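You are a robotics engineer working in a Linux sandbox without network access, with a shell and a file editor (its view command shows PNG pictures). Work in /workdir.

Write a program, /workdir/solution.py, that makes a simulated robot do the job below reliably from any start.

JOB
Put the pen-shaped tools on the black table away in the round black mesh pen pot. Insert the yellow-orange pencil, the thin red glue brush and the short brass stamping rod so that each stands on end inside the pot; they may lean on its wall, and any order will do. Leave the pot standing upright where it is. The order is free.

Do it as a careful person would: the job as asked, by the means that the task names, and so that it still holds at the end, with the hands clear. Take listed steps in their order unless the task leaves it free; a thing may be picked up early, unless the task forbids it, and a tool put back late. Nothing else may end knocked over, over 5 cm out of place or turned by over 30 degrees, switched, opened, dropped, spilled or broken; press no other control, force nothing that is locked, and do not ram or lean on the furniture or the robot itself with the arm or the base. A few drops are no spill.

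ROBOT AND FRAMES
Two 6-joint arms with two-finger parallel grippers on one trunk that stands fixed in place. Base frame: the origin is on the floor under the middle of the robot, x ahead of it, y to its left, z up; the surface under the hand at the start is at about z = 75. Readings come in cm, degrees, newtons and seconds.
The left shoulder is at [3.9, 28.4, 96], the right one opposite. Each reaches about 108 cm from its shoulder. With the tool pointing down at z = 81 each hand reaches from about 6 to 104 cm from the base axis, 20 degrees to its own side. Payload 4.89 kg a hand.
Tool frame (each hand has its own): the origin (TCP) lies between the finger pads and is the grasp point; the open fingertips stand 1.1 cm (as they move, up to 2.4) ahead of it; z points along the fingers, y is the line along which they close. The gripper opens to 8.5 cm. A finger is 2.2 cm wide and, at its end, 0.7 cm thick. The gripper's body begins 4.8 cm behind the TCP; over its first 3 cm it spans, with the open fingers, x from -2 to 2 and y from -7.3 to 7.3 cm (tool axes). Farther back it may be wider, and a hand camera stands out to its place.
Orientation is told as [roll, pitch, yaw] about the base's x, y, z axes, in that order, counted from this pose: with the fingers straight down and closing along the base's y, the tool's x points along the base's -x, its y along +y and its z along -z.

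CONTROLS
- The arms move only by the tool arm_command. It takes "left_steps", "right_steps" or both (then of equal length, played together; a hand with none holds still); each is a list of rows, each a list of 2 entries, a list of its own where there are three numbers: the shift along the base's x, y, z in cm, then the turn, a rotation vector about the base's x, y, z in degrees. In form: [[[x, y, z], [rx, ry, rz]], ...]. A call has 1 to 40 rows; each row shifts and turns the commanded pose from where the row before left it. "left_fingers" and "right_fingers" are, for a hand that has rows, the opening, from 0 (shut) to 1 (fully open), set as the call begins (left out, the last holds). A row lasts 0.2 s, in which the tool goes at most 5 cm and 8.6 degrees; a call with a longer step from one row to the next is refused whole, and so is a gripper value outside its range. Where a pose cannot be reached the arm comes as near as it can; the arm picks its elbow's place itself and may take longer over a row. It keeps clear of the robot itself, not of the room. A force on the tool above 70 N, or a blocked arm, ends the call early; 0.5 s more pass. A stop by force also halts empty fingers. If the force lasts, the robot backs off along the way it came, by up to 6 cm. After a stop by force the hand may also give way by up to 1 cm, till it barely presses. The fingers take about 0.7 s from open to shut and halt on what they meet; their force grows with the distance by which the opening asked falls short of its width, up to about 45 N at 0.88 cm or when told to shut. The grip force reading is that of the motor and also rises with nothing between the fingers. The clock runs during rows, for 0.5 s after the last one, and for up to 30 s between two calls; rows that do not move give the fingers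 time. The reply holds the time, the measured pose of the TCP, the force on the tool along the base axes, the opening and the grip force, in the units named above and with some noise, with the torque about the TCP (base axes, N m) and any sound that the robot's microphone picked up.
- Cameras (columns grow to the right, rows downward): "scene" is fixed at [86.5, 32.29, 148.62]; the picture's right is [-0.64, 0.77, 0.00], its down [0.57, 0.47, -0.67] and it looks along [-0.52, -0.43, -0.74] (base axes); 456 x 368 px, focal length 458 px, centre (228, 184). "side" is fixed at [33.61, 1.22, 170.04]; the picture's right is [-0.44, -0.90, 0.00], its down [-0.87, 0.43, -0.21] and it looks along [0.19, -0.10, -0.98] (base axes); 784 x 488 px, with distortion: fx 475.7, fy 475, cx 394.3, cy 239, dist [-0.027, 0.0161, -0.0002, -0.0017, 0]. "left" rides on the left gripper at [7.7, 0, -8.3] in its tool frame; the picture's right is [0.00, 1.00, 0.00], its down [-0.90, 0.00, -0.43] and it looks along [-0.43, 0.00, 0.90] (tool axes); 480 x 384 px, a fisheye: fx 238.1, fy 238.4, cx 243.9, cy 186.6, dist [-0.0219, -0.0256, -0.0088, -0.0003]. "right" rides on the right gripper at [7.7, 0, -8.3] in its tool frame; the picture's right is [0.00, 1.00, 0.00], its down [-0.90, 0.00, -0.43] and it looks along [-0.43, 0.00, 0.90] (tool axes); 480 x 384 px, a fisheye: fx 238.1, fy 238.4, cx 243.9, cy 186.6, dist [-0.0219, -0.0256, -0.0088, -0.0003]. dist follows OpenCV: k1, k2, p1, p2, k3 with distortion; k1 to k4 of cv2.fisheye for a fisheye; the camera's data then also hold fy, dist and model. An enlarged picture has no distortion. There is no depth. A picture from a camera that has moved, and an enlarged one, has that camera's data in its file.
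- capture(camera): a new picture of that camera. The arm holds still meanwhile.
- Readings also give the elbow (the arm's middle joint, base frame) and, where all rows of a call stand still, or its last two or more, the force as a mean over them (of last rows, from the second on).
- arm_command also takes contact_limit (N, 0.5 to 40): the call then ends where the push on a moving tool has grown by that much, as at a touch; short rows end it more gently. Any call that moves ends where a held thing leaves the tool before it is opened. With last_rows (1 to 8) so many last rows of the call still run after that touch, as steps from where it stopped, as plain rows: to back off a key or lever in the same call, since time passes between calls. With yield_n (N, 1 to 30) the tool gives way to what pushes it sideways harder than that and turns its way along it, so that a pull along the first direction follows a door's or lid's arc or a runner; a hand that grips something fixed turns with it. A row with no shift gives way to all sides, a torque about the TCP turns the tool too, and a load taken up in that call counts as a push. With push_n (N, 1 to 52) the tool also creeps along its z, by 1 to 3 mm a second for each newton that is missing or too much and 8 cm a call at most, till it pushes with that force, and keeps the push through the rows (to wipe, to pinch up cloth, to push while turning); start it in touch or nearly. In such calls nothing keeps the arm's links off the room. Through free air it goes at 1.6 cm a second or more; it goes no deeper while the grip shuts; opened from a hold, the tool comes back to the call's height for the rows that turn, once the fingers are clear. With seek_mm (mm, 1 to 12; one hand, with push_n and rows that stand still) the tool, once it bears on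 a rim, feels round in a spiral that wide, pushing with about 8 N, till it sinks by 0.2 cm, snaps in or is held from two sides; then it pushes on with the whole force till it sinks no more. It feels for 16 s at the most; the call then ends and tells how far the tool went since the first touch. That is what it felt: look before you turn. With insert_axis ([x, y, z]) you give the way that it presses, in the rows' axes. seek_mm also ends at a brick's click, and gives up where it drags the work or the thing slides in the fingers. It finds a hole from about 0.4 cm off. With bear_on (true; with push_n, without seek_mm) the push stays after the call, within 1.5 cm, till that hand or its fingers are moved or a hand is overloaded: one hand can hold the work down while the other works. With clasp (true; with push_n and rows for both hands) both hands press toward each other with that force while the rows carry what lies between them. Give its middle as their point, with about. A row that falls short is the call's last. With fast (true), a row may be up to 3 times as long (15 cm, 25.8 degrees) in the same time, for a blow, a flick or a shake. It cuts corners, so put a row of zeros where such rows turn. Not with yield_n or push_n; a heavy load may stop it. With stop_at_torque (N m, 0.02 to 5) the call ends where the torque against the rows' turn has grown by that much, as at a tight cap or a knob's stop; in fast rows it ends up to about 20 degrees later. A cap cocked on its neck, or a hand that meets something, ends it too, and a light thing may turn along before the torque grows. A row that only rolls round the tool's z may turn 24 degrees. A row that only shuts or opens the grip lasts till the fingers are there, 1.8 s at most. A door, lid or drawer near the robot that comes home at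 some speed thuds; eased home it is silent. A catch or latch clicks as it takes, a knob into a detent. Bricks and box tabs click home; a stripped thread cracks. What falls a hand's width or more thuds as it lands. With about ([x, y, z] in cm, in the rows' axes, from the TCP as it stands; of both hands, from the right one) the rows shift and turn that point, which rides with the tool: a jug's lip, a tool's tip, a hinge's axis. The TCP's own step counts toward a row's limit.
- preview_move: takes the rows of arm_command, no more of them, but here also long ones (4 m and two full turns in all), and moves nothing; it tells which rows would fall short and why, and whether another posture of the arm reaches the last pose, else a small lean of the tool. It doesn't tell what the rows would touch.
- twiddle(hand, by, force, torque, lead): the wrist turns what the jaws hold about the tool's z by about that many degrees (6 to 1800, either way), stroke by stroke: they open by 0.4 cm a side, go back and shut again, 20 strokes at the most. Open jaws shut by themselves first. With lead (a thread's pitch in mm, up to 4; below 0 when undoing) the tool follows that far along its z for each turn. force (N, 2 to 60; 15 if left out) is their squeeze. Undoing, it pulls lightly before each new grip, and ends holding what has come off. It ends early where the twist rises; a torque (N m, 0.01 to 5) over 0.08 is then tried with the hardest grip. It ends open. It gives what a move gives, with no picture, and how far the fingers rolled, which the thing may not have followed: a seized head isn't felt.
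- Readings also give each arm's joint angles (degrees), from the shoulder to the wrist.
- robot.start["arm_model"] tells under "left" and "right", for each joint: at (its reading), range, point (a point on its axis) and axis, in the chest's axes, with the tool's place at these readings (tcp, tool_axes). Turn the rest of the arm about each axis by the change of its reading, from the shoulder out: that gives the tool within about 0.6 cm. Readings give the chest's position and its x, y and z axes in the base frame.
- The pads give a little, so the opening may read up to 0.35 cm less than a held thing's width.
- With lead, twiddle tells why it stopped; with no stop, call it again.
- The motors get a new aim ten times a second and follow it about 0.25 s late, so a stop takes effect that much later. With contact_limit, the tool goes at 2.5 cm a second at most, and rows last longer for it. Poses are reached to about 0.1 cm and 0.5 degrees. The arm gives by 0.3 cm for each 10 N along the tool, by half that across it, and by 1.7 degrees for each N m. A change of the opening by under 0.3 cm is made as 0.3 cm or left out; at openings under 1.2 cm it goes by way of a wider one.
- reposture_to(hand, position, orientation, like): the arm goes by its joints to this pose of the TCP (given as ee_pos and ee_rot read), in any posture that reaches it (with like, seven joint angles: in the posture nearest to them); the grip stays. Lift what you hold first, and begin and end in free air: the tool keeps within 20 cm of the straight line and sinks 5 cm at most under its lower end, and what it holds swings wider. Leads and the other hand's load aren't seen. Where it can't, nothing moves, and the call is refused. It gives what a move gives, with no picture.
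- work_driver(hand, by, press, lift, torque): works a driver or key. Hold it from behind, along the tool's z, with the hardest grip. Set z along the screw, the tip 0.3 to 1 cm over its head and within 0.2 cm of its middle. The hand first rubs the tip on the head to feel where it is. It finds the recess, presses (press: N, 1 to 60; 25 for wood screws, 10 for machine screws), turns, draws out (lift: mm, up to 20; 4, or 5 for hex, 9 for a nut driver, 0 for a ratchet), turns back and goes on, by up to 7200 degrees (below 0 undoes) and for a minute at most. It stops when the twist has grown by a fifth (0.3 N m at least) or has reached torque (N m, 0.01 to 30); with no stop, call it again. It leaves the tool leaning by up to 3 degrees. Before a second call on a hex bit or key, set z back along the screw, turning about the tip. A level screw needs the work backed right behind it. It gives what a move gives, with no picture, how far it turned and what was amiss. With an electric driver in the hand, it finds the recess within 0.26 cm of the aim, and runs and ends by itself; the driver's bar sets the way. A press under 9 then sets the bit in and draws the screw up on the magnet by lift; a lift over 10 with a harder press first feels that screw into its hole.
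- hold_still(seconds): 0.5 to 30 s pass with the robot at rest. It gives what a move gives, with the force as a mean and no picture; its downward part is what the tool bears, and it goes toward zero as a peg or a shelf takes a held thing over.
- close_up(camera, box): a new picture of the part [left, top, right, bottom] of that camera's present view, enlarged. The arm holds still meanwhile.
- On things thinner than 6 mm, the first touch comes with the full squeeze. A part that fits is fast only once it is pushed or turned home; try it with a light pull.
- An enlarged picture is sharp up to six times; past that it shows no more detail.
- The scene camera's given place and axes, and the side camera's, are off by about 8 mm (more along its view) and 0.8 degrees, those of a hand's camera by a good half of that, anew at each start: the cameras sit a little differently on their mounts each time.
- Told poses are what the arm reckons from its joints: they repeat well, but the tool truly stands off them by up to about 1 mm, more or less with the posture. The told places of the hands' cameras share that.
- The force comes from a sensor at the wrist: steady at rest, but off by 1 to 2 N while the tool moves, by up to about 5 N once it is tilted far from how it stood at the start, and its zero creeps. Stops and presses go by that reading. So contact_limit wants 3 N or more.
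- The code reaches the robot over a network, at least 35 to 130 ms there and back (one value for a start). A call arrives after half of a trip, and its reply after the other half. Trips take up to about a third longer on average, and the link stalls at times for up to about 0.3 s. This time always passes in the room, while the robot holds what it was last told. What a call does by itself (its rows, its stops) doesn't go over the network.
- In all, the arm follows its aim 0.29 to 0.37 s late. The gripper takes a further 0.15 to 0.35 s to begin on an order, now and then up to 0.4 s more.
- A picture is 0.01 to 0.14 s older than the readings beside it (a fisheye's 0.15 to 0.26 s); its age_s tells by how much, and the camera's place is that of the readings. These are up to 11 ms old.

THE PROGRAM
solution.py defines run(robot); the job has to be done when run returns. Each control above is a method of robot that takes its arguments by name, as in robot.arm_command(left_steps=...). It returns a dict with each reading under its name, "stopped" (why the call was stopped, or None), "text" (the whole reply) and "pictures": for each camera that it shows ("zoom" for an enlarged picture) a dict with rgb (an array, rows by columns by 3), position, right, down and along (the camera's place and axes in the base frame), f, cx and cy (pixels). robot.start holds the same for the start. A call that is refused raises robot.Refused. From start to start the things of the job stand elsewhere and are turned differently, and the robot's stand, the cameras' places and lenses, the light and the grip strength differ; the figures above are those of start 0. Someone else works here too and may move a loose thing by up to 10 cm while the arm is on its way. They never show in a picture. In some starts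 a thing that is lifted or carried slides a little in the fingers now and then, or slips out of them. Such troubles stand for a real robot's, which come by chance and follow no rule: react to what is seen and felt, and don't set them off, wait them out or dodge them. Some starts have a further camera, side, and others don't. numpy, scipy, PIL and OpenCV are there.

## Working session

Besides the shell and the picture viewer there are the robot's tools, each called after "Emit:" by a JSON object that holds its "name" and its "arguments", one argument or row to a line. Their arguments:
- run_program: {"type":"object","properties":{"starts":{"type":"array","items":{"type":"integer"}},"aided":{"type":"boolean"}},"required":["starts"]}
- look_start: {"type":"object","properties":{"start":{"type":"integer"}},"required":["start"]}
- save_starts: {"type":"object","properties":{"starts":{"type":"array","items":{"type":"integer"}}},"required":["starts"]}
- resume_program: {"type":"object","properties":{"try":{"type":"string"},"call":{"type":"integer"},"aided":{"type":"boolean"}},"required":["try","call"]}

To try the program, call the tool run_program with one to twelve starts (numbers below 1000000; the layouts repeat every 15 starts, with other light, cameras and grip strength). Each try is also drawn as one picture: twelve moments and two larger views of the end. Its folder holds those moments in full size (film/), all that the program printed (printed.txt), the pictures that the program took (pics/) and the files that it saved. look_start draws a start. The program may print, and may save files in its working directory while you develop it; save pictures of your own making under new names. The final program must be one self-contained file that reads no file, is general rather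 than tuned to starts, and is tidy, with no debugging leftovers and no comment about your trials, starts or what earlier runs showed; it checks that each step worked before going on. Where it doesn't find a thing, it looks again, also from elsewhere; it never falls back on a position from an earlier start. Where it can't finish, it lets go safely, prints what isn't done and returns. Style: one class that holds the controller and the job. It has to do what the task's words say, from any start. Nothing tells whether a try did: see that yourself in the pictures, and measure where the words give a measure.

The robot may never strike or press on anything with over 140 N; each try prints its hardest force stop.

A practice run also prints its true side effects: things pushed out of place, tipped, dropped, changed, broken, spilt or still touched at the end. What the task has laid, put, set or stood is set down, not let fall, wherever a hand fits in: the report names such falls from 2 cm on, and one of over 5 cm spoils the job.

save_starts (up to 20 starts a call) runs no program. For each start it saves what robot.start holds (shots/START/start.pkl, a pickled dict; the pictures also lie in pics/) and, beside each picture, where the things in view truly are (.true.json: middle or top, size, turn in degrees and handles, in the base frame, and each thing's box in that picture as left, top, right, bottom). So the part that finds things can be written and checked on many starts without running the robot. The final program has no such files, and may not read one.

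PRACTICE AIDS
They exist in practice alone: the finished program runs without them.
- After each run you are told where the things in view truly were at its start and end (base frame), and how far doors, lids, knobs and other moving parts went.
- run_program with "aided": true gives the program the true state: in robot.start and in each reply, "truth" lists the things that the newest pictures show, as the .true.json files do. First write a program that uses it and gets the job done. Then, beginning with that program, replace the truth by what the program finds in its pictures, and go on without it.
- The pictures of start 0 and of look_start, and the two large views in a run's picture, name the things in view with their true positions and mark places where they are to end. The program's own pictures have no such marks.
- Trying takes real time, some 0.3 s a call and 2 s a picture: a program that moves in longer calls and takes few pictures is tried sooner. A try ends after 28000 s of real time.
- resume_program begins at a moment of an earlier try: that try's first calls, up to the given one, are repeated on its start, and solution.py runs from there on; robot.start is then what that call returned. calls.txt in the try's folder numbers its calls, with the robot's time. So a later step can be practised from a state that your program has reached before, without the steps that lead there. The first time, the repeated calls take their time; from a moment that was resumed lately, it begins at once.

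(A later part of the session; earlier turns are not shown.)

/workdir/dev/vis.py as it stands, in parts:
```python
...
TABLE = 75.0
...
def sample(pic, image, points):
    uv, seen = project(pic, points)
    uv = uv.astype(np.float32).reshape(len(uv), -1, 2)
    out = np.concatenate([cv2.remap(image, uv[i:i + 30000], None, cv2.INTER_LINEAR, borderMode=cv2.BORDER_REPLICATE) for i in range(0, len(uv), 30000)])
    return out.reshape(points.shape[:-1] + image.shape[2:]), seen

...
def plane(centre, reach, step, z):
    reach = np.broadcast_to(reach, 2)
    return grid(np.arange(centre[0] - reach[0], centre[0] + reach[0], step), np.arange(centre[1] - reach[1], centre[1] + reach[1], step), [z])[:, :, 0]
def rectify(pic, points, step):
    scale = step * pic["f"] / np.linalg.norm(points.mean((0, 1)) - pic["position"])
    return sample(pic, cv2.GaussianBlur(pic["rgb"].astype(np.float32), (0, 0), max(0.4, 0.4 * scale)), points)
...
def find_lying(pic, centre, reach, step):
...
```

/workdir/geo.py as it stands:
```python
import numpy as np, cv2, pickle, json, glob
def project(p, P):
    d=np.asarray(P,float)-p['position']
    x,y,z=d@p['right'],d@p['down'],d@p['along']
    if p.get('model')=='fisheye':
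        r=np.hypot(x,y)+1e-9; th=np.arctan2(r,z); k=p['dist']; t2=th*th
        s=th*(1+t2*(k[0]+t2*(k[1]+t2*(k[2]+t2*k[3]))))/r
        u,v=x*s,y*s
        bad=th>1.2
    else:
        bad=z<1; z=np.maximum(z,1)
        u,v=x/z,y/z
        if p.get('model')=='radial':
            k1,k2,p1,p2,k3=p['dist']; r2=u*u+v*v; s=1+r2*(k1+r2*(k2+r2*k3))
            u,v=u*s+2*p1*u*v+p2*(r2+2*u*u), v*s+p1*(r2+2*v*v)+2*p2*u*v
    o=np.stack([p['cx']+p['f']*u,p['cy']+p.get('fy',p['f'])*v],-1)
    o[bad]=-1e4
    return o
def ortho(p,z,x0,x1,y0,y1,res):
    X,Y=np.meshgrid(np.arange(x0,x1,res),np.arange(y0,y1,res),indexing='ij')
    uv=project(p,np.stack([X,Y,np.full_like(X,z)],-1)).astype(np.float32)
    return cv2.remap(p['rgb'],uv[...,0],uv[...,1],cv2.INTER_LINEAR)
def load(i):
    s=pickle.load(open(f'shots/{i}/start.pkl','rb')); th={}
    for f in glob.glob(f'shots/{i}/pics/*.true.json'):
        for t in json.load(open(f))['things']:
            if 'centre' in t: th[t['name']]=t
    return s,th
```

View /workdir/start0/pics/000_scene.png

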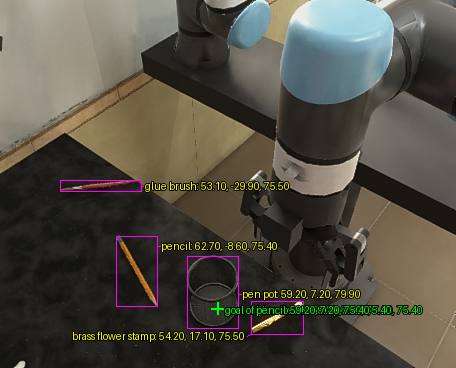

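```bash
cd /workdir && ls runs/003_start0 runs/003_start0/pics | head -80; ls v; cat mont.py; cat tab.py; python3 tab.py; nproc; free -g; cat dev/t_cal.py
```

```text
runs/003_start0:
calls.txt
film
film.png
pics
printed.txt
solution.py

runs/003_start0/pics:
000_left.json
000_left.png
000_right.json
000_right.png
000_scene.json
000_scene.png
000_side.json
000_side.png
003_scene.json
003_scene.png
006_right.json
006_right.png
008_right.json
008_right.png
014_right.json
014_right.png
015_scene.json
015_scene.png
017_right.json
017_right.png
019_right.json
019_right.png
025_right.json
025_right.png
026_scene.json
026_scene.png
028_right.json
028_right.png
030_right.json
030_right.png
032_scene.json
032_scene.png
036_right.json
036_right.png
038_right.json
038_right.png
044_right.json
044_right.png
047_right.json
047_right.png
049_right.json
049_right.png
050_scene.json
050_scene.png
054_scene.json
054_scene.png
059_right.json
059_right.png
060_scene.json
060_scene.png
061_scene.json
061_scene.png
063_right.json
063_right.png
066_right.json
066_right.png
072_right.json
072_right.png
075_right.json
075_right.png
077_right.json
077_right.png
078_scene.json
078_scene.png
082_scene.json
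082_scene.png
086_right.json
086_right.png
088_scene.json
088_scene.png
091_scene.json
a.png
m_left.png
m_right.png
m_scene.png
m_side.png
import pickle, numpy as np, cv2
for cam in ['scene','side','left','right']:
    ims=[]
    for i in range(15):
        s=pickle.load(open(f'shots/{i}/start.pkl','rb'))
        if cam in s['pictures']:
            im=s['pictures'][cam]['rgb'][:,:,::-1].copy()
            im=cv2.resize(im,(480,int(480*im.shape[0]/im.shape[1])),interpolation=cv2.INTER_AREA)
            c=np.zeros((390,480,3),np.uint8); c[:min(390,im.shape[0])]=im[:390]
            cv2.putText(c,str(i),(5,25),0,0.8,(0,255,0),2)
            ims.append(c)
    while len(ims)%4: ims.append(np.zeros_like(ims[0]))
    cv2.imwrite(f'v/m_{cam}.png',np.vstack([np.hstack(ims[k:k+4]) for k in range(0,len(ims),4)]))
import pickle, json, glob, sys
import numpy as np, cv2
for i in range(15):
    s=pickle.load(open(f'shots/{i}/start.pkl','rb'))
    th={}
    for f in glob.glob(f'shots/{i}/pics/*.true.json'):
        for t in json.load(open(f))['things']:
            if 'centre' in t: th[t['name']]=t
    print(i, list(s['pictures']), s['left_ee_pos'], s['right_ee_pos'], s['chest position'])
    for n,t in sorted(th.items()):
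        if n in ('brass flower stamp','glue brush','pen pot','pencil'): print('    ',n,t['centre'],t.get('size'),t.get('yaw'),t.get('tilt'),t.get('foot_top_z'))
    print('     others:',[(n,t['centre'][:2]) for n,t in sorted(th.items()) if n not in ('brass flower stamp','glue brush','pen pot','pencil')])
    for c,p in s['pictures'].items():
        if c in('scene','side'): print('       cam',c,p['position'],p['along'],p['f'],p['rgb'].shape,p.get('model'))
0 ['scene', 'right', 'left', 'side'] [58.86, 20.45, 103.26] [67.27, -38.99, 99.32] [0.01, 0.01, 96.0]
     brass flower stamp [54.2, 17.1, 75.5] [10.0, 1.0, 1.0] -21.0 0 [75.0, 76.0]
     glue brush [53.1, -29.9, 75.5] [17.0, 0.9, 1.0] -40.0 0 [75.0, 76.0]
     pen pot [59.2, 7.2, 79.9] [8.0, 8.0, 9.8] 10.0 0 [75.0, 84.8]
     pencil [62.7, -8.6, 75.4] [17.6, 0.8, 0.7] -109.0 0 [75.0, 75.7]
     others: [('metal bowl', [97.0, -26.8])]
       cam scene [ 86.5   32.29 148.62] [-0.5162 -0.4269 -0.7425] 458.3 (368, 456, 3) None
       cam side [ 33.61   1.22 170.04] [ 0.1914 -0.0951 -0.9769] 475.7 (488, 784, 3) radial
1 ['scene', 'right', 'left', 'side'] [64.21, 7.7, 97.88] [61.27, -42.89, 103.46] [-0.01, 0.0, 96.01]
     brass flower stamp [55.8, 14.2, 75.5] [10.0, 1.0, 1.0] -3.0 0 [75.0, 76.0]
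     glue brush [51.5, -35.7, 75.5] [17.0, 0.9, 1.0] 134.0 0 [75.0, 76.0]
     pen pot [75.7, -20.2, 79.9] [8.0, 8.0, 9.8] 151.0 0 [75.0, 84.8]
     pencil [84.9, -25.7, 75.4] [17.6, 0.8, 0.7] 88.0 0 [75.0, 75.7]
     others: [('clear ruler', [95.0, 31.2]), ('four-prong pricking iron', [102.1, 11.1]), ('leather card holder', [95.6, 21.8]), ('mallet', [93.1, -9.6]), ('tape backing scrap', [93.8, -0.1])]
       cam scene [110.06  34.83 138.52] [-0.6401 -0.5096 -0.575 ] 389.9 (368, 456, 3) None
       cam side [ 50.27 -30.47 174.44] [ 0.0872  0.2232 -0.9709] 542.2 (488, 784, 3) radial
2 ['scene', 'right', 'left', 'side'] [70.88, 35.52, 100.39] [53.42, -27.3, 103.99] [0.01, -0.01, 96.01]
     brass flower stamp [64.5, 26.6, 75.5] [10.0, 1.0, 1.0] 10.0 0 [75.0, 76.0]
     glue brush [57.3, -37.7, 75.5] [17.0, 0.9, 1.0] -141.0 0 [75.0, 76.0]
     pen pot [59.9, 17.0, 79.9] [8.0, 8.0, 9.8] -163.0 0 [75.0, 84.8]
     pencil [50.3, -4.2, 75.4] [17.6, 0.8, 0.7] 81.0 0 [75.0, 75.7]
     others: [('clear ruler', [90.0, 31.2]), ('double-sided tape roll', [84.1, 55.6]), ('four-prong pricking iron', [97.1, 11.1]), ('leather card holder', [90.6, 21.7]), ('lining cloth', [90.2, 44.4]), ('zip pull', [99.1, 40.4])]
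       cam scene [ 96.03  35.89 157.22] [-0.4893 -0.3988 -0.7756] 396.2 (368, 456, 3) None
       cam side [ 25.11   3.58 178.87] [ 0.2322 -0.0533 -0.9712] 618.3 (488, 784, 3) radial
3 ['scene', 'right', 'left', 'side'] [55.36, 8.69, 100.74] [68.21, -35.84, 101.64] [0.01, -0.01, 96.0]
     brass flower stamp [75.3, 6.0, 75.5] [10.0, 1.0, 1.0] 156.0 0 [75.0, 76.0]
     glue brush [65.9, -15.8, 75.5] [17.0, 0.9, 1.0] 118.0 0 [75.0, 76.0]
     pen pot [78.7, -7.9, 79.9] [8.0, 8.0, 9.8] 136.0 0 [75.0, 84.8]
     pencil [84.9, -28.9, 75.4] [17.6, 0.8, 0.7] -58.0 0 [75.0, 75.7]
     others: [('metal bowl', [102.0, -31.8])]
       cam scene [123.33  21.93 136.8 ] [-0.6705 -0.4231 -0.6094] 492.5 (368, 456, 3) None
       cam side [ 50.17 -20.17 171.63] [ 0.1819  0.1043 -0.9778] 647.5 (488, 784, 3) radial
4 ['scene', 'right', 'left', 'side'] [57.82, 30.6, 99.02] [72.39, -33.66, 98.3] [-0.0, -0.02, 95.99]
     brass flower stamp [58.0, 20.9, 75.5] [10.0, 1.0, 1.0] -173.0 0 [75.0, 76.0]
     glue brush [47.1, -5.1, 75.5] [17.0, 0.9, 1.0] -89.0 0 [75.0, 76.0]
     pen pot [57.4, -5.4, 79.9] [8.0, 8.0, 9.8] 49.0 0 [75.0, 84.8]
     pencil [70.5, -0.6, 75.4] [17.6, 0.8, 0.7] 56.0 0 [75.0, 75.7]
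     others: [('clear ruler', [90.0, 36.2]), ('fur pompom', [109.7, -32.3]), ('leather card holder', [90.6, 26.7]), ('lining cloth', [90.2, 49.4]), ('mallet', [88.1, -4.6]), ('metal bowl', [92.0, -21.8]), ('tape backing scrap', [98.6, -14.9])]
       cam scene [115.11 -29.04 136.17] [-0.7341  0.3112 -0.6036] 470.1 (368, 456, 3) None
       cam side [ 31.42  -5.48 174.21] [ 0.2045 -0.0094 -0.9788] 557.8 (488, 784, 3) radial
5 ['scene', 'right', 'left', 'side'] [70.41, 26.14, 96.85] [65.83, -21.18, 101.7] [0.0, 0.02, 96.01]
     brass flower stamp [72.7, 34.5, 75.5] [10.0, 1.0, 1.0] -132.0 0 [75.0, 76.0]
     glue brush [84.2, -31.1, 75.5] [17.0, 0.9, 1.0] -7.0 0 [75.0, 76.0]
     pen pot [75.8, 6.5, 79.9] [8.0, 8.0, 9.8] 174.0 0 [75.0, 84.8]
     pencil [80.3, -8.2, 75.4] [17.6, 0.8, 0.7] 26.0 0 [75.0, 75.7]
     others: [('clear ruler', [100.0, 31.2]), ('double-sided tape roll', [94.1, 55.6]), ('leather card holder', [100.6, 21.7]), ('lining cloth', [100.2, 44.4]), ('metal bowl', [102.0, -26.8]), ('tape backing scrap', [98.8, -0.1])]
       cam scene [122.46  40.2  153.55] [-0.5669 -0.3879 -0.7268] 408.3 (368, 456, 3) None
       cam side [ 85.1  -20.68 176.37] [-0.194   0.2104 -0.9582] 418.3 (488, 784, 3) radial
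6 ['scene', 'right', 'left', 'side'] [57.44, 23.75, 97.27] [63.2, -28.83, 98.52] [0.0, -0.0, 96.02]
     brass flower stamp [75.4, 23.4, 75.5] [10.0, 1.0, 1.0] 39.0 0 [75.0, 76.0]
     glue brush [53.7, -11.3, 75.5] [17.0, 0.9, 1.0] 122.0 0 [75.0, 76.0]
     pen pot [68.0, -3.6, 79.9] [8.0, 8.0, 9.8] 73.0 0 [75.0, 84.8]
     pencil [70.3, -27.1, 75.4] [17.6, 0.8, 0.7] -157.0 0 [75.0, 75.7]
     others: [('clear ruler', [90.0, 36.2]), ('leather card holder', [90.6, 26.7]), ('mallet', [88.1, -4.6]), ('metal bowl', [92.0, -21.8]), ('tape backing scrap', [98.6, -14.9])]
       cam scene [103.59  37.21 149.1 ] [-0.4781 -0.4552 -0.7511] 424.2 (368, 456, 3) None
       cam side [ 64.97 -13.52 175.7 ] [-0.0232  0.1404 -0.9898] 521.1 (488, 784, 3) radial
7 ['scene', 'right', 'left', 'side'] [58.06, 18.36, 105.83] [54.95, -26.44, 97.17] [-0.01, -0.0, 96.0]
     brass flower stamp [68.3, 26.2, 75.5] [10.0, 1.0, 1.0] -55.0 0 [75.0, 76.0]
     glue brush [68.4, -43.0, 75.5] [17.0, 0.9, 1.0] -152.0 0 [75.0, 76.0]
     pen pot [86.9, 6.9, 79.9] [8.0, 8.0, 9.8] -100.0 0 [75.0, 84.8]
     pencil [58.1, -19.9, 75.4] [17.6, 0.8, 0.7] -160.0 0 [75.0, 75.7]
     others: []
       cam scene [119.21  37.57 191.02] [-0.4658 -0.3221 -0.8242] 505.5 (368, 456, 3) None
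       cam side [ 61.65 -24.52 179.04] [-0.0114  0.1734 -0.9848] 413.1 (488, 784, 3) radial
8 ['scene', 'right', 'left', 'side'] [55.07, 10.12, 98.09] [64.14, -43.07, 97.23] [0.01, 0.01, 96.01]
     brass flower stamp [51.2, 21.7, 75.5] [10.0, 1.0, 1.0] -109.0 0 [75.0, 76.0]
     glue brush [69.4, -43.8, 75.5] [17.0, 0.9, 1.0] -102.0 0 [75.0, 76.0]
     pen pot [70.2, -1.7, 79.9] [8.0, 8.0, 9.8] -134.0 0 [75.0, 84.8]
     pencil [74.2, -29.2, 75.4] [17.6, 0.8, 0.7] 179.0 0 [75.0, 75.7]
     others: [('clear ruler', [90.0, 26.2]), ('leather card holder', [90.6, 16.8]), ('mallet', [88.1, -14.6]), ('metal bowl', [92.0, -31.8]), ('tape backing scrap', [98.6, -24.8])]
       cam scene [102.17  43.78 148.89] [-0.5619 -0.5098 -0.6514] 390.5 (368, 456, 3) None
       cam side [ 29.31 -12.44 181.55] [ 0.2793  0.0942 -0.9556] 647.5 (488, 784, 3) radial
9 ['scene', 'right', 'left', 'side'] [63.65, 18.61, 106.46] [50.11, -25.08, 106.05] [0.0, 0.01, 96.0]
     brass flower stamp [52.9, 36.3, 75.5] [10.0, 1.0, 1.0] 80.0 0 [75.0, 76.0]
     glue brush [78.5, -37.2, 75.5] [17.0, 0.9, 1.0] 70.0 0 [75.0, 76.0]
     pen pot [58.2, -11.2, 79.9] [8.0, 8.0, 9.8] 131.0 0 [75.0, 84.8]
     pencil [66.2, -3.1, 75.4] [17.6, 0.8, 0.7] 89.0 0 [75.0, 75.7]
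     others: []
       cam scene [110.47  10.09 171.04] [-0.578  -0.145  -0.8031] 384.2 (368, 456, 3) None
       cam side [ 15.32 -35.58 213.8 ] [ 0.3182  0.2845 -0.9043] 647.5 (488, 784, 3) radial
10 ['scene', 'right', 'left', 'side'] [56.88, 22.98, 99.76] [60.26, -19.75, 102.34] [-0.02, 0.01, 96.01]
     brass flower stamp [69.5, 32.6, 75.5] [10.0, 1.0, 1.0] -113.0 0 [75.0, 76.0]
     glue brush [79.0, -31.2, 75.5] [17.0, 0.9, 1.0] -44.0 0 [75.0, 76.0]
     pen pot [83.6, 19.8, 79.9] [8.0, 8.0, 9.8] 13.0 0 [75.0, 84.8]
     pencil [80.6, 0.6, 75.4] [17.6, 0.8, 0.7] -87.0 0 [75.0, 75.7]
     others: [('metal bowl', [97.0, -21.8])]
       cam scene [ 96.43  44.28 162.96] [-0.3498 -0.4166 -0.8391] 437.8 (368, 456, 3) None
       cam side [111.94  -6.18 207.01] [-0.3239  0.0436 -0.9451] 647.5 (488, 784, 3) radial
11 ['scene', 'right', 'left', 'side'] [60.44, 17.37, 101.48] [57.01, -37.77, 98.77] [-0.0, 0.0, 96.0]
     brass flower stamp [71.3, 6.3, 75.5] [10.0, 1.0, 1.0] -53.0 0 [75.0, 76.0]
     glue brush [58.7, -44.9, 75.5] [17.0, 0.9, 1.0] -123.0 0 [75.0, 76.0]
     pen pot [85.1, -15.8, 79.9] [8.0, 8.0, 9.8] -3.0 0 [75.0, 84.8]
     pencil [63.3, -6.4, 75.4] [17.6, 0.8, 0.7] 98.0 0 [75.0, 75.7]
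     others: []
       cam scene [113.32 -25.16 155.  ] [-0.5857  0.101  -0.8042] 437.3 (368, 456, 3) None
       cam side [ 31.07  -4.65 167.63] [ 0.3676 -0.1569 -0.9166] 558.9 (488, 784, 3) radial
12 ['scene', 'right', 'left', 'side'] [61.04, 35.2, 104.27] [63.71, -29.44, 97.07] [-0.0, -0.0, 96.0]
     brass flower stamp [66.4, 29.1, 75.5] [10.0, 1.0, 1.0] 103.0 0 [75.0, 76.0]
     glue brush [58.3, -25.3, 75.5] [17.0, 0.9, 1.0] -46.0 0 [75.0, 76.0]
     pen pot [79.2, 15.9, 79.9] [8.0, 8.0, 9.8] 49.0 0 [75.0, 84.8]
     pencil [66.2, -7.8, 75.4] [17.6, 0.8, 0.7] 81.0 0 [75.0, 75.7]
     others: [('clear ruler', [90.0, 31.2]), ('double-sided tape roll', [84.1, 55.6]), ('leather card holder', [90.6, 21.7]), ('lining cloth', [90.2, 44.4]), ('mallet', [88.1, -9.6]), ('metal bowl', [92.0, -26.8]), ('tape backing scrap', [88.8, -0.1])]
       cam scene [117.79  20.   146.81] [-0.6864 -0.1717 -0.7066] 429.4 (368, 456, 3) None
       cam side [ 26.16   1.4  168.12] [ 0.4042  0.015  -0.9145] 584.7 (488, 784, 3) radial
13 ['scene', 'right', 'left', 'side'] [53.48, 16.74, 100.41] [51.8, -21.41, 106.06] [-0.0, -0.0, 96.01]
     brass flower stamp [70.5, 19.1, 75.5] [10.0, 1.0, 1.0] -109.0 0 [75.0, 76.0]
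     glue brush [48.4, 3.6, 75.5] [17.0, 0.9, 1.0] 58.0 0 [75.0, 76.0]
     pen pot [65.3, -2.4, 79.9] [8.0, 8.0, 9.8] -151.0 0 [75.0, 84.8]
     pencil [88.0, -35.4, 75.4] [17.6, 0.8, 0.7] -26.0 0 [75.0, 75.7]
     others: [('tape backing scrap', [88.8, 4.9])]
       cam scene [ 92.56  65.82 141.79] [-0.3321 -0.7257 -0.6026] 449.8 (368, 456, 3) None
       cam side [ 70.17   2.15 185.55] [-0.0676 -0.1647 -0.984 ] 487.3 (488, 784, 3) radial
14 ['scene', 'right', 'left', 'side'] [62.12, 19.88, 102.03] [62.67, -29.05, 100.19] [-0.0, 0.01, 95.99]
     brass flower stamp [87.1, 14.7, 75.5] [10.0, 1.0, 1.0] 97.0 0 [75.0, 76.0]
     glue brush [76.0, -5.0, 75.5] [17.0, 0.9, 1.0] -11.0 0 [75.0, 76.0]
     pen pot [68.2, 4.8, 79.9] [8.0, 8.0, 9.8] 39.0 0 [75.0, 84.8]
     pencil [76.6, -22.2, 75.4] [17.6, 0.8, 0.7] 37.0 0 [75.0, 75.7]
     others: [('leather card holder', [95.6, 26.7]), ('metal bowl', [97.0, -21.8]), ('tape backing scrap', [93.8, 4.9])]
       cam scene [107.76  23.22 153.32] [-0.4705 -0.3001 -0.8298] 426.3 (368, 456, 3) None
       cam side [ 36.12  -3.52 165.63] [ 0.3942 -0.0097 -0.919 ] 630.6 (488, 784, 3) radial
2
               total        used        free      shared  buff/cache   available
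Mem:               3           0           3           0           0           3
Swap:              0           0           0
import sys; sys.path.insert(0,'..')
import os; os.chdir('/workdir')
from geo import load
from vis import *
import time, pickle
res={}; out=[]
for i in range(15):
  for side in ('left','right'):
    s,th=load(i); p=s['pictures'][side]
    R=Rotation.from_euler('xyz',s[side+'_ee_rot'],degrees=True).as_matrix()@np.diag([-1.,1,-1]); t=np.array(s[side+'_ee_pos'])
    t0=time.time(); sh,sc=finger_shift(p,t,R,8.52); res[i,side]=sh
    print(i,side,sh.round(2),round(float(sc),2),end=' | ' if side=='left' else '\n')
    q=dict(p,position=p['position']+R@sh)
    Y,Z=np.meshgrid(np.arange(3.6,5.6,0.02),np.arange(1.6,-3.4,-0.02))
    for sg in (-1,1):
        o=sample(q,p['rgb'],t+np.stack([np.full_like(Y,1.1),sg*Y,Z],-1)@R.T)[0][:,:,::-1].copy()
        o=np.clip(o*1.5,0,255).astype(np.uint8); cv2.rectangle(o,(33,42),(66,212),(0,0,255),1); out.append(cv2.resize(o,None,fx=0.8,fy=0.8))
print(np.mean(list(res.values()),0),np.std(list(res.values()),0),time.time()-t0)
pickle.dump(res,open('dev/shifts.pkl','wb'))
cv2.imwrite('v/a.png',np.vstack([np.hstack(out[k:k+20]) for k in (0,20,40)]))
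```

```bash
cd /workdir && cat > dev/mont.py <<'E'
import sys,cv2,numpy as np,os
out=sys.argv[1]; cols=int(sys.argv[2]); w=int(sys.argv[3]); ims=[]
for f in sys.argv[4:]:
    im=cv2.imread(f); s=min(w/im.shape[1], w*0.8/im.shape[0]) if im.shape[0]!=im.shape[1] else w*0.8/im.shape[0]
    im=cv2.resize(im,None,fx=s,fy=s,interpolation=cv2.INTER_AREA if s<1 else cv2.INTER_CUBIC)
    c=np.zeros((int(w*0.8)+1,w+1,3),np.uint8); c[:im.shape[0],:im.shape[1]]=im
    cv2.putText(c,(os.path.basename(os.path.dirname(os.path.dirname(f)))[4:]+' ' if 'runs' in f else '')+os.path.basename(f)[:-4],(5,16),0,0.5,(0,255,0),1); ims.append(c)
while len(ims)%cols: ims.append(np.zeros_like(ims[0]))
cv2.imwrite(out,np.vstack([np.hstack(ims[k:k+cols]) for k in range(0,len(ims),cols)]))
E
cd runs/003_start0; grep -n "" calls.txt | head -5; ls pics/*.png | tr '\n' ' '; python3 ../../dev/mont.py ../../v/a.png 3 480 pics/{036,038,044,047,049,059,072,075,077}_right.png; cat ../../runs/003_start0/printed.txt | cut -c1-200 | head -60
```

```text
1:1 2.4 s arm_command
2:2 4.9 s arm_command
3:3 5.0 s capture
4:4 10.9 s arm_command
5:5 10.9 s capture
pics/000_left.png pics/000_right.png pics/000_scene.png pics/000_side.png pics/003_scene.png pics/006_right.png pics/008_right.png pics/014_right.png pics/015_scene.png pics/017_right.png pics/019_right.png pics/025_right.png pics/026_scene.png pics/028_right.png pics/030_right.png pics/032_scene.png pics/036_right.png pics/038_right.png pics/044_right.png pics/047_right.png pics/049_right.png pics/050_scene.png pics/054_scene.png pics/059_right.png pics/060_scene.png pics/061_scene.png pics/063_right.png pics/066_right.png pics/072_right.png pics/075_right.png pics/077_right.png pics/078_scene.png pics/082_scene.png pics/086_right.png pics/088_scene.png pics/091_scene.png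 left {'base': array([ 6.01, 42.01, 96.  ]), 'offset': np.float64(-13.398637999999996), 'upper': np.float64(42.497843714716495), 'fore': np.float64(39.20124066666074), 'wrist': np.float64(9.99208273755
  travel left [ 42.  42. 104.  -0.   0.] score 2.5 rise 0
right {'base': array([  6.01, -41.99,  96.  ]), 'offset': np.float64(13.397591000000002), 'upper': np.float64(42.501692352764046), 'fore': np.float64(39.19991051021562), 'wrist': np.float64(9.97455971
  travel right [ 38. -29. 104.   0.   0.] score 2.5 rise 0
brass rod right score 1.8 clear 3.2 flip 0 [ 50.4  18.6  77.6 159.  -30. ] 30
  travel right [ 50.4  18.6  87.6 159.  -30. ] score 2.5 rise 0
   above gap 3.0 F 0.1 ([54.2, 17.1, 75.5], -21.0, 0, [75.0, 76.0]) off(tool) None pot [59.2, 7.2, 79.9] t 10.9
   near gap 3.0 F 0.2 ([54.2, 17.1, 75.5], -21.0, 0, [75.0, 76.0]) off(tool) None pot [59.2, 7.2, 79.9] t 12.4
   touch [-0.    0.02 -0.08  0.   -0.2 ] stopped in row 9 (right hand): [0.4, 0.9, 1.1]
   closed 0.96 [0.4, 1.5, 2.9]
   lifted stopped in row 5 (right hand): the held thing left the tool; the commanded pose is now the measured one gap 0.0 F 36.2 ([48.5, 18.0, 75.5], -6.0, 40, [74.6, 76.4]) off(tool) [-8.38  1.2   3.
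brass rod right score 1.8 clear 3.2 flip 0 [ 44.4  18.4  77.6 174.  -30. ] 30
  travel right [ 44.4  18.4  87.6 174.  -30. ] score 2.5 rise 0
   above gap 3.0 F 0.1 ([48.5, 18.0, 75.5], -6.0, 45, [74.7, 76.2]) off(tool) None pot [59.2, 7.2, 79.9] t 22.0
   near gap 3.0 F 0.1 ([48.5, 18.0, 75.5], -6.0, 45, [74.7, 76.2]) off(tool) None pot [59.2, 7.2, 79.9] t 23.4
   touch [ 0.01  0.01 -0.84  0.1   0.1 ] None [-0.2, 1.0, 0.5]
   closed 0.96 [0.1, 1.3, 0.1]
   lifted stopped in row 5 (right hand): the held thing left the tool; the commanded pose is now the measured one gap 0.0 F 36.4 ([50.2, 17.6, 4.0], -9.0, 10, [2.7, 5.3]) off(tool) [-36.8    0.25  67.
brass rod right score 1.8 clear 3.2 flip 0 [ 46.2  18.3  77.6 170.  -30. ] 30
  travel right [ 46.2  18.3  87.6 170.  -30. ] score 2.5 rise 0
   above gap 3.0 F 0.0 ([49.8, 18.2, 0.5], -1.0, 0, [0.0, 1.0]) off(tool) None pot [59.2, 7.2, 79.9] t 32.8
   near gap 3.0 F 0.0 ([49.8, 18.2, 0.5], -1.0, 0, [0.0, 1.0]) off(tool) None pot [59.2, 7.2, 79.9] t 34.2
MOVED
pencil right score 2.9 clear 3.8 flip 0 [  61.9  -10.9   77.6 -109.   -20. ] 20
  travel right [  61.9  -10.9   87.6 -109.   -20. ] score 2.5 rise 4
   above gap 3.0 F 0.1 ([62.7, -8.6, 75.4], -109.0, 0, [75.0, 75.7]) off(tool) None pot [59.2, 7.2, 79.9] t 46.2
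   near gap 3.0 F 0.1 ([62.7, -8.6, 75.4], -109.0, 0, [75.0, 75.7]) off(tool) None pot [59.2, 7.2, 79.9] t 47.7
   touch [ 0.02 -0.06 -0.04  0.   -0.1 ] stopped in row 7 (right hand): [-1.0, 0.7, -0.1]
   closed 0.84 [-1.2, 0.8, 1.1]
   lifted None gap 0.84 F 45.0 ([62.7, -8.6, 82.3], -109.0, 0, [81.9, 82.6]) off(tool) [ 0.02  0.07 -0.  ] pot [59.2, 7.2, 79.9] t 54.7
   insert 1.0 [59.   7.  86.8 42.8 56. ] [42.76258439 -0.8         0.        ]
  travel right [50.9 -0.4 98.1 42.8 56. ] score 2.4 rise 8
   !! travel None [-0.1  0.  -0.   0.6  0.3]
   standoff gap 0.72 F 44.8 ([52.0, 0.5, 95.2], 47.0, 80, [86.5, 103.8]) off(tool) [ 0.08 -0.14 -0.09] pot [59.2, 7.2, 79.9] t 61.2
   hover gap 0.72 F 44.2 ([60.2, 8.0, 95.2], 44.0, 79, [86.5, 103.9]) off(tool) [ 0.06 -0.1  -0.06] pot [59.2, 7.2, 79.9] t 62.8
   hover gap 0.72 F 44.2 ([60.2, 8.0, 95.2], 44.0, 79, [86.5, 103.9]) off(tool) [ 0.06 -0.1  -0.06] pot [59.2, 7.2, 79.9] t 62.8
   floor [-0.01  0.06  0.07 -0.16  0.1 ] stopped in row 13 (right hand): the force on the tool changed by as much as was asked; the [-0.8, 1.4, -0.2]
   down gap 0.72 F 45.0 ([60.2, 8.0, 84.0], 45.0, 79, [75.3, 92.6]) off(tool) [ 0.06 -0.14 -0.07] pot [59.2, 7.2, 79.9] t 71.0
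   released gap 1.8 F 0.1 ([60.2, 8.4, 82.6], 48.0, 74, [75.1, 90.1]) off(tool) None pot [59.2, 7.2, 79.9] t 76.7
   released gap 1.8 F 0.1 ([60.2, 8.4, 82.6], 48.0, 74, [75.1, 90.1]) off(tool) None pot [59.2, 7.2, 79.9] t 76.7
brush right score 2.4 clear 3.8 flip 0 [ 55.1 -31.6  77.6 -40.  -20. ] 20
  travel right [ 55.1 -31.6  87.6 -40.  -20. ] score 2.5 rise 0
   above gap 3.0 F 0.1 ([53.1, -29.9, 75.5], -40.0, 0, [75.0, 76.0]) off(tool) None pot [59.2, 7.2, 79.9] t 81.8
   near gap 3.0 F 0.0 ([53.1, -29.9, 75.5], -40.0, 0, [75.0, 76.0]) off(tool) None pot [59.2, 7.2, 79.9] t 83.2
   touch [ 0.02  0.06 -0.04 -0.2  -0.1 ] stopped in row 7 (right hand): [0.6, 0.3, 0.2]
   closed 0.93 [0.2, -0.4, 2.0]
   lifted None gap 0.93 F 44.5 ([53.1, -29.9, 82.4], -40.0, 0, [81.9, 82.9]) off(tool) [ 0.02 -0.01 -0.02] pot [59.2, 7.2, 79.9] t 90.2
   insert 0.42 [59.7  5.8 86.7 57.8 56. ] [57.76258439 -1.5        -1.2       ]
  travel right [53.9 -3.5 98.  57.8 56. ] score 2.5 rise 0
   standoff gap 0.93 F 44.3 ([54.7, -2.3, 95.0], 57.0, 77, [86.7, 103.4]) off(tool) [ 0.01 -0.05  0.02] pot [59.2, 7.2, 79.9] t 94.7
   hover gap 0.93 F 44.7 ([60.5, 7.0, 94.9], 56.0, 76, [86.5, 103.3]) off(tool) [ 0.04 -0.05 -0.01] pot [59.2, 7.2, 79.9] t 96.4
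   hover gap 0.93 F 44.7 ([60.5, 7.0, 94.9], 56.0, 76, [86.6, 103.3]) off(tool) [ 0.04 -0.05 -0.01] pot [59.2, 7.2, 79.9] t 96.4
   floor [ 0.01  0.02  0.14  0.64 -0.1 ] stopped in row 12 (right hand): the force on the tool changed by as much as was asked; the [-1.3, 1.0, -0.1]
   down gap 0.93 F 44.8 ([60.6, 7.0, 83.8], 59.0, 76, [75.4, 92.1]) off(tool) [-0.01 -0.11 -0.  ] pot [59.2, 7.2, 79.9] t 104.5
   released gap 1.77 F 0.1 ([60.3, 8.1, 82.5], 60.0, 54, [75.3, 89.6]) off(tool) None pot [59.2, 7.2, 79.9] t 110.0
   released gap 1.77 F 0.1 ([60.3, 8.1, 82.5], 60.0, 54, [75.3, 89.6]) off(tool) None pot [59.2, 7.2, 79.9] t 110.0
  travel left [ 42.  42. 104.  -0.   0.] score 2.5 rise 0
  travel right [ 38. -29. 104.   0.   0.] score 2.5 rise 0
END {'name': 'brass flower stamp', 'centre': [49.8, 18.2, 0.5], 'size': [10.0, 1.0, 1.0], 'yaw': -1.0, 'tilt': 0, 'foot_top_z': [0.0, 1.0]}
END {'name': 'pencil', 'centre': [59.6, 8.9, 82.6], 'size': [17.6, 0.8, 0.7], 'yaw': 56.0, 'tilt': 74, 'foot_top_z': [75.1, 90.1]}
```

View /workdir/v/a.png

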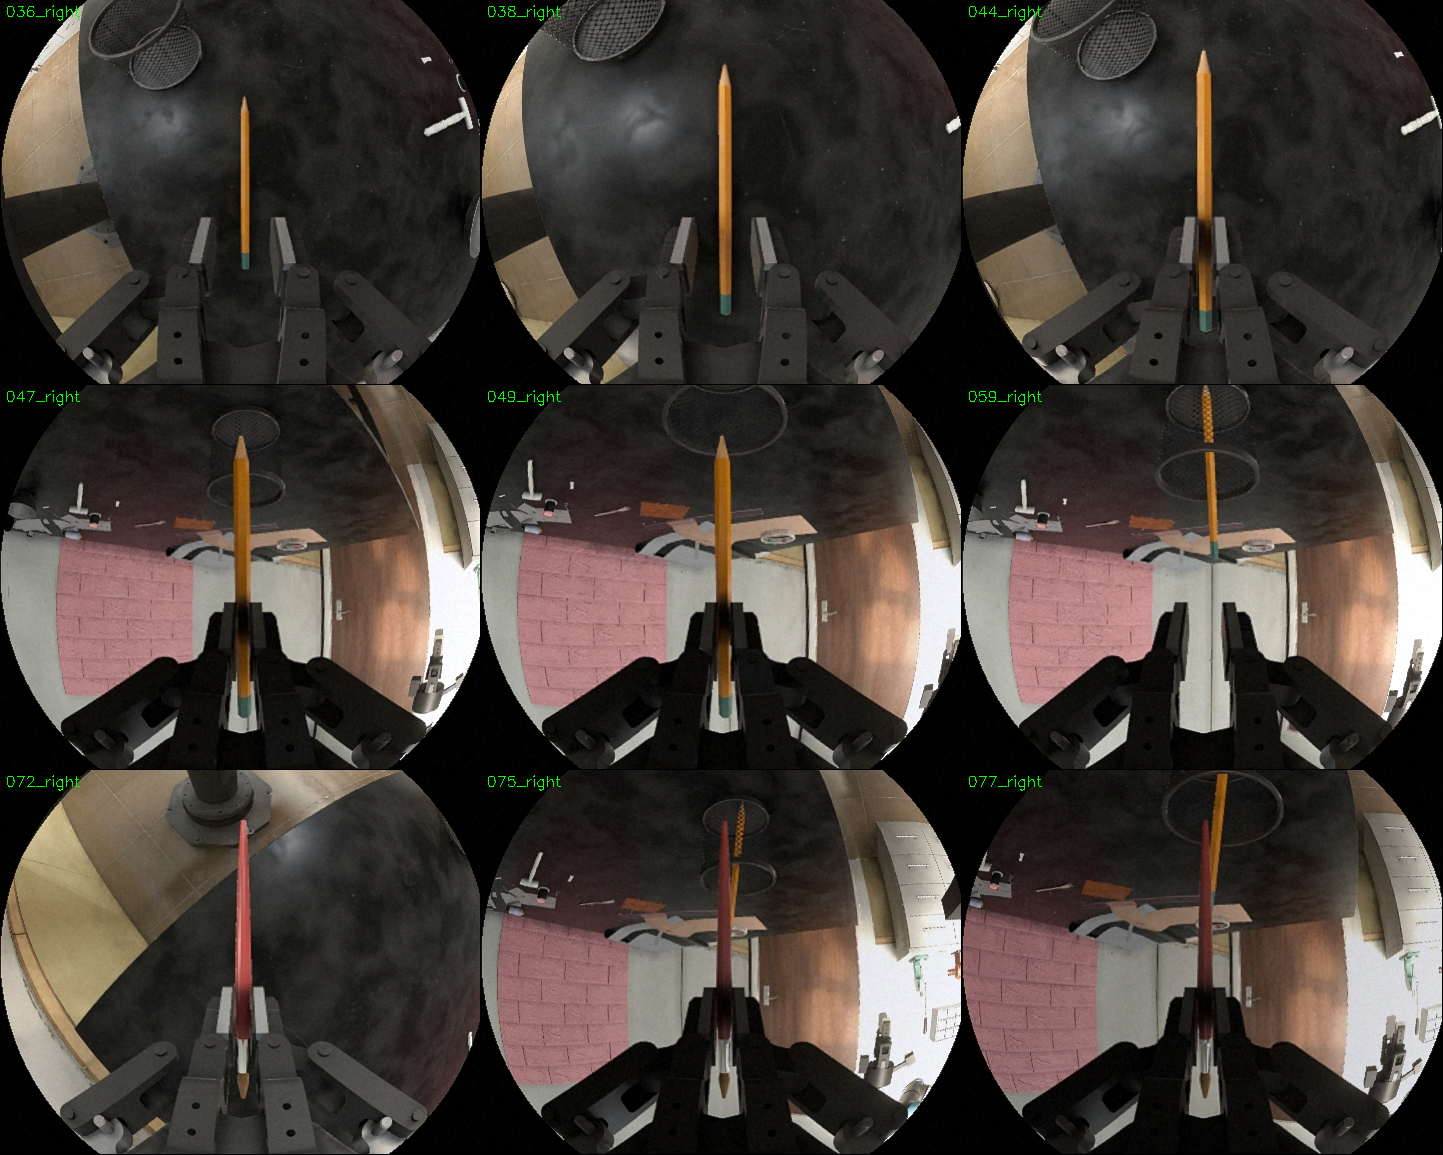

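```bash
cd /workdir && cat > dev/t_hue.py <<'E'
import sys; sys.path.insert(0,'..')
import os; os.chdir('/workdir')
from geo import load
from vis import *
import pickle
TRUE={"brass rod":"brass flower stamp","pencil":"pencil","brush":"glue brush"}
sh=pickle.load(open('dev/shifts.pkl','rb'))
def edge(p,centre,axis):
    reach=(16,14) if axis==0 else (12,16)
    pts=plane(centre,reach,0.25,TABLE); rgb,seen=rectify(p,pts,0.25)
    g=np.where(seen,np.log(rgb.mean(2)+10),np.nan)
    prof=np.nanmedian(g,1-axis); k=np.r_[np.ones(8),-np.ones(8)]/8
    st=np.nan_to_num(np.correlate(prof,k,'valid')); i=st.argmax()
    return pts[0,0,axis]+(i+7.5)*0.25, st[i]
import warnings; warnings.simplefilter('ignore')
for i in range(15):
  s,th=load(i); o=''; e=''
  for cam in ('scene','side','left','right'):
    p=s['pictures'][cam]
    if cam in('left','right'):
        R=Rotation.from_euler('xyz',s[cam+'_ee_rot'],degrees=True).as_matrix()@np.diag([-1.,1,-1]); p=dict(p,position=p['position']+R@sh[i,cam])
        e+=' %s front %.1f (%.1f)'%(cam,*edge(p,(47,s[cam+'_ee_pos'][1]),0))
        if cam=='right': e+=' right %.1f (%.1f)'%edge(p,(66,-51),1)
    f=find_lying(p,(70,0),(36,62),0.2)
    for n in ('brass rod','pencil','brush'):
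        c=np.array(th[TRUE[n]]['centre'])
        good=[x for x in f if x[1]==n and np.linalg.norm(x[2].mean(0)-c)<4]
        if good:
            a,b=good[0][2]; P=np.linspace(a+(b-a)*.15,a+(b-a)*.7,30)[:,None]
            v=np.median(sample(p,p['rgb'].astype(np.float32),P)[0][:,0],0)
            o+=' %.2f/%.2f'%((v[1]-v[2])/(v[0]-v[2]),v[2]/v[0])
        else: o+='     -    '
    o+=' |'
  print('%2d'%i,o,e)
E
cd dev && python3 t_hue.py; cd ..; grep -h "left the tool\|gap 0.0" runs/00[45]*/printed.txt | cut -c1-260 | head -20
```

```text
 0  0.75/0.50 0.53/0.20 0.10/0.46 | 0.64/0.47 0.48/0.43 0.07/0.43 | 0.76/0.48 0.56/0.29     -     |     -     0.52/0.25 0.03/0.55 |  left front 47.1 (0.5) right front 47.1 (1.0) right -50.1 (0.9)
 1  0.86/0.71 0.52/0.13 0.14/0.48 | 0.71/0.43 0.54/0.30 0.11/0.40 | 0.73/0.52 0.55/0.21     -     |     -     0.49/0.36 0.13/0.39 |  left front 45.9 (0.3) right front 47.1 (0.4) right -50.6 (0.6)
 2  0.88/0.67 0.55/0.26 0.10/0.50 | 0.66/0.37 0.57/0.35 0.10/0.52 | 0.75/0.43     -         -     |     -     0.54/0.30 0.05/0.55 |  left front 60.4 (0.1) right front 42.1 (0.6) right -50.4 (1.0)
 3  0.76/0.60 0.53/0.28 0.07/0.82 | 0.75/0.38 0.54/0.27 0.05/0.65 | 0.64/0.38 0.53/0.29 0.06/0.49 | 0.70/0.61 0.53/0.32 0.05/0.55 |  left front 51.9 (0.6) right front 52.1 (0.3) right -55.9 (1.1)
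 4  0.75/0.71 0.51/0.27 -0.08/0.68 | 0.68/0.39 0.52/0.39 0.02/0.50 | 0.69/0.38 0.50/0.34 -0.00/0.68 |     -     0.52/0.28     -     |  left front 40.1 (0.5) right front 53.1 (0.5) right -45.9 (0.9)
 5  0.73/0.52 0.49/0.36 0.04/0.57 | 0.72/0.56 0.51/0.34 0.03/0.52 | 0.58/0.33 0.30/0.80     -     | 0.56/0.51 0.49/0.25 0.05/0.47 |  left front 51.1 (0.5) right front 51.9 (0.6) right -50.1 (1.1)
 6  0.83/0.57 0.50/0.44     -     | 0.69/0.41 0.55/0.27 0.05/0.58 | 0.65/0.40 0.51/0.31 0.05/0.49 | 0.55/0.44 0.54/0.20 0.05/0.53 |  left front 40.1 (0.6) right front 45.6 (0.2) right -45.4 (0.9)
 7  0.84/0.58 0.51/0.43 0.04/0.56 | 0.75/0.54 0.54/0.26 0.07/0.50 | 0.71/0.56 0.49/0.42     -     |     -     0.58/0.16 0.04/0.48 |  left front 52.4 (0.7) right front 52.1 (0.5) right -49.9 (1.0)
 8  0.73/0.53 0.48/0.37 0.06/0.52 | 0.70/0.42 0.54/0.23 0.04/0.48 | 0.71/0.40 0.52/0.30     -     |     -     0.53/0.21 0.01/0.52 |  left front 37.4 (0.2) right front 45.4 (0.4) right -55.6 (0.8)
 9  0.76/0.62 0.53/0.29 0.05/0.53 | 0.70/0.45 0.49/0.38 0.03/0.49 | 0.70/0.41 0.51/0.67 0.09/0.53 | 0.67/0.51 0.56/0.32 0.04/0.51 |  left front 40.6 (0.3) right front 46.9 (0.5) right -50.6 (1.0)
10  0.78/0.57 0.51/0.31 0.06/0.49 | 0.66/0.52 0.51/0.26 0.06/0.52 | 0.66/0.39 0.64/0.38 0.07/0.52 | 0.67/0.49 0.66/0.37 0.05/0.46 |  left front 47.1 (0.8) right front 47.1 (0.4) right -45.1 (1.0)
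11  0.83/0.66 0.50/0.33 0.06/0.50 | 0.68/0.38 0.53/0.29 0.06/0.53 | 0.62/0.36 0.52/0.23     -     | 0.71/0.55 0.45/0.46 0.05/0.54 |  left front 52.1 (0.7) right front 51.9 (0.7) right -55.4 (1.1)
12  0.68/0.31 0.51/0.26 0.12/0.49 | 0.72/0.40 0.52/0.31 0.10/0.44 | 0.62/0.33 0.46/0.64     -     |     -     0.50/0.28 0.10/0.43 |  left front 40.9 (0.5) right front 56.9 (0.1) right -50.1 (1.0)
13  0.66/0.58 0.51/0.29 0.09/0.78 | 0.71/0.61 0.54/0.29 0.09/0.57 | 0.72/0.54 0.54/0.40 0.04/0.56 | 0.69/0.43 0.52/0.26 0.09/0.50 |  left front 35.9 (0.3) right front 42.1 (0.5) right -45.6 (1.0)
14  0.60/0.37 0.49/0.27 0.10/0.54 | 0.67/0.41 0.50/0.37 0.08/0.42 | 0.59/0.42 0.48/0.27 0.05/0.45 | 0.75/0.47 0.50/0.21 0.09/0.47 |  left front 47.4 (0.2) right front 42.9 (0.5) right -45.6 (1.0)
   !! travel stopped in row 5 (right hand): the held thing left the tool; the commanded pose is now the measured one [  10.    -8.3   -5.3 -140.8  -70.5]
   standoff gap 0.0 F 36.0 ([62.1, -8.1, 75.4], -109.0, 60, [74.8, 75.9]) off(tool) [-1.21  0.69 15.06] pot [59.0, 6.9, 79.9] t 61.8
   !! travel stopped in row 8 (left hand): the held thing left the tool; the commanded pose is now the measured one [  7.9   2.3  -4.8  14.5 -31.4]
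   standoff gap 0.0 F 23.6 ([60.2, 24.8, 75.5], -3.0, 0, [75.0, 76.0]) off(tool) [ 3.02  1.12 11.71] pot [59.9, 17.0, 79.9] t 18.4
   !! travel stopped in row 18 (right hand): the held thing left the tool; the commanded pose is now the measured one [  -2.1  -23.6   -7.2 -122.9  -40.1]
   standoff gap 0.0 F 26.4 ([56.4, -20.5, 75.5], -43.0, 0, [75.0, 76.0]) off(tool) [ 3.9  -2.21 11.61] pot [59.8, 17.2, 79.9] t 103.4
   t30 f0 lift stopped in row 5 (left hand): the held thing left  gap 0.0 F 19.9 ([66.4, 28.6, 75.5], 103.0, 0, [75.0, 76.0]) off(tool) [-3.51 -0.12  5.17] pot [79.2, 15.9, 79.9] t 12.8
        shake stopped in row 10 (left hand): the held thing left gap 0.0 F 19.9 ([67.8, 29.2, 75.5], 104.0, 45, [74.8, 76.2]) off(tool) [-1.28 -0.19  4.13] pot [79.2, 15.9, 79.9] t 106.5
   t20 f1 lift stopped in row 5 (left hand): the held thing left  gap 0.0 F 20.3 ([68.1, 29.5, 75.5], 109.0, 45, [74.8, 76.2]) off(tool) [-2.15  0.05  5.13] pot [79.2, 15.9, 79.9] t 126.8
   t15 f0 lift stopped in row 5 (left hand): the held thing left  gap 0.0 F 20.1 ([68.2, 29.3, 75.5], 110.0, 45, [74.8, 76.2]) off(tool) [-1.71  0.08  5.33] pot [79.2, 15.9, 79.9] t 147.0
```

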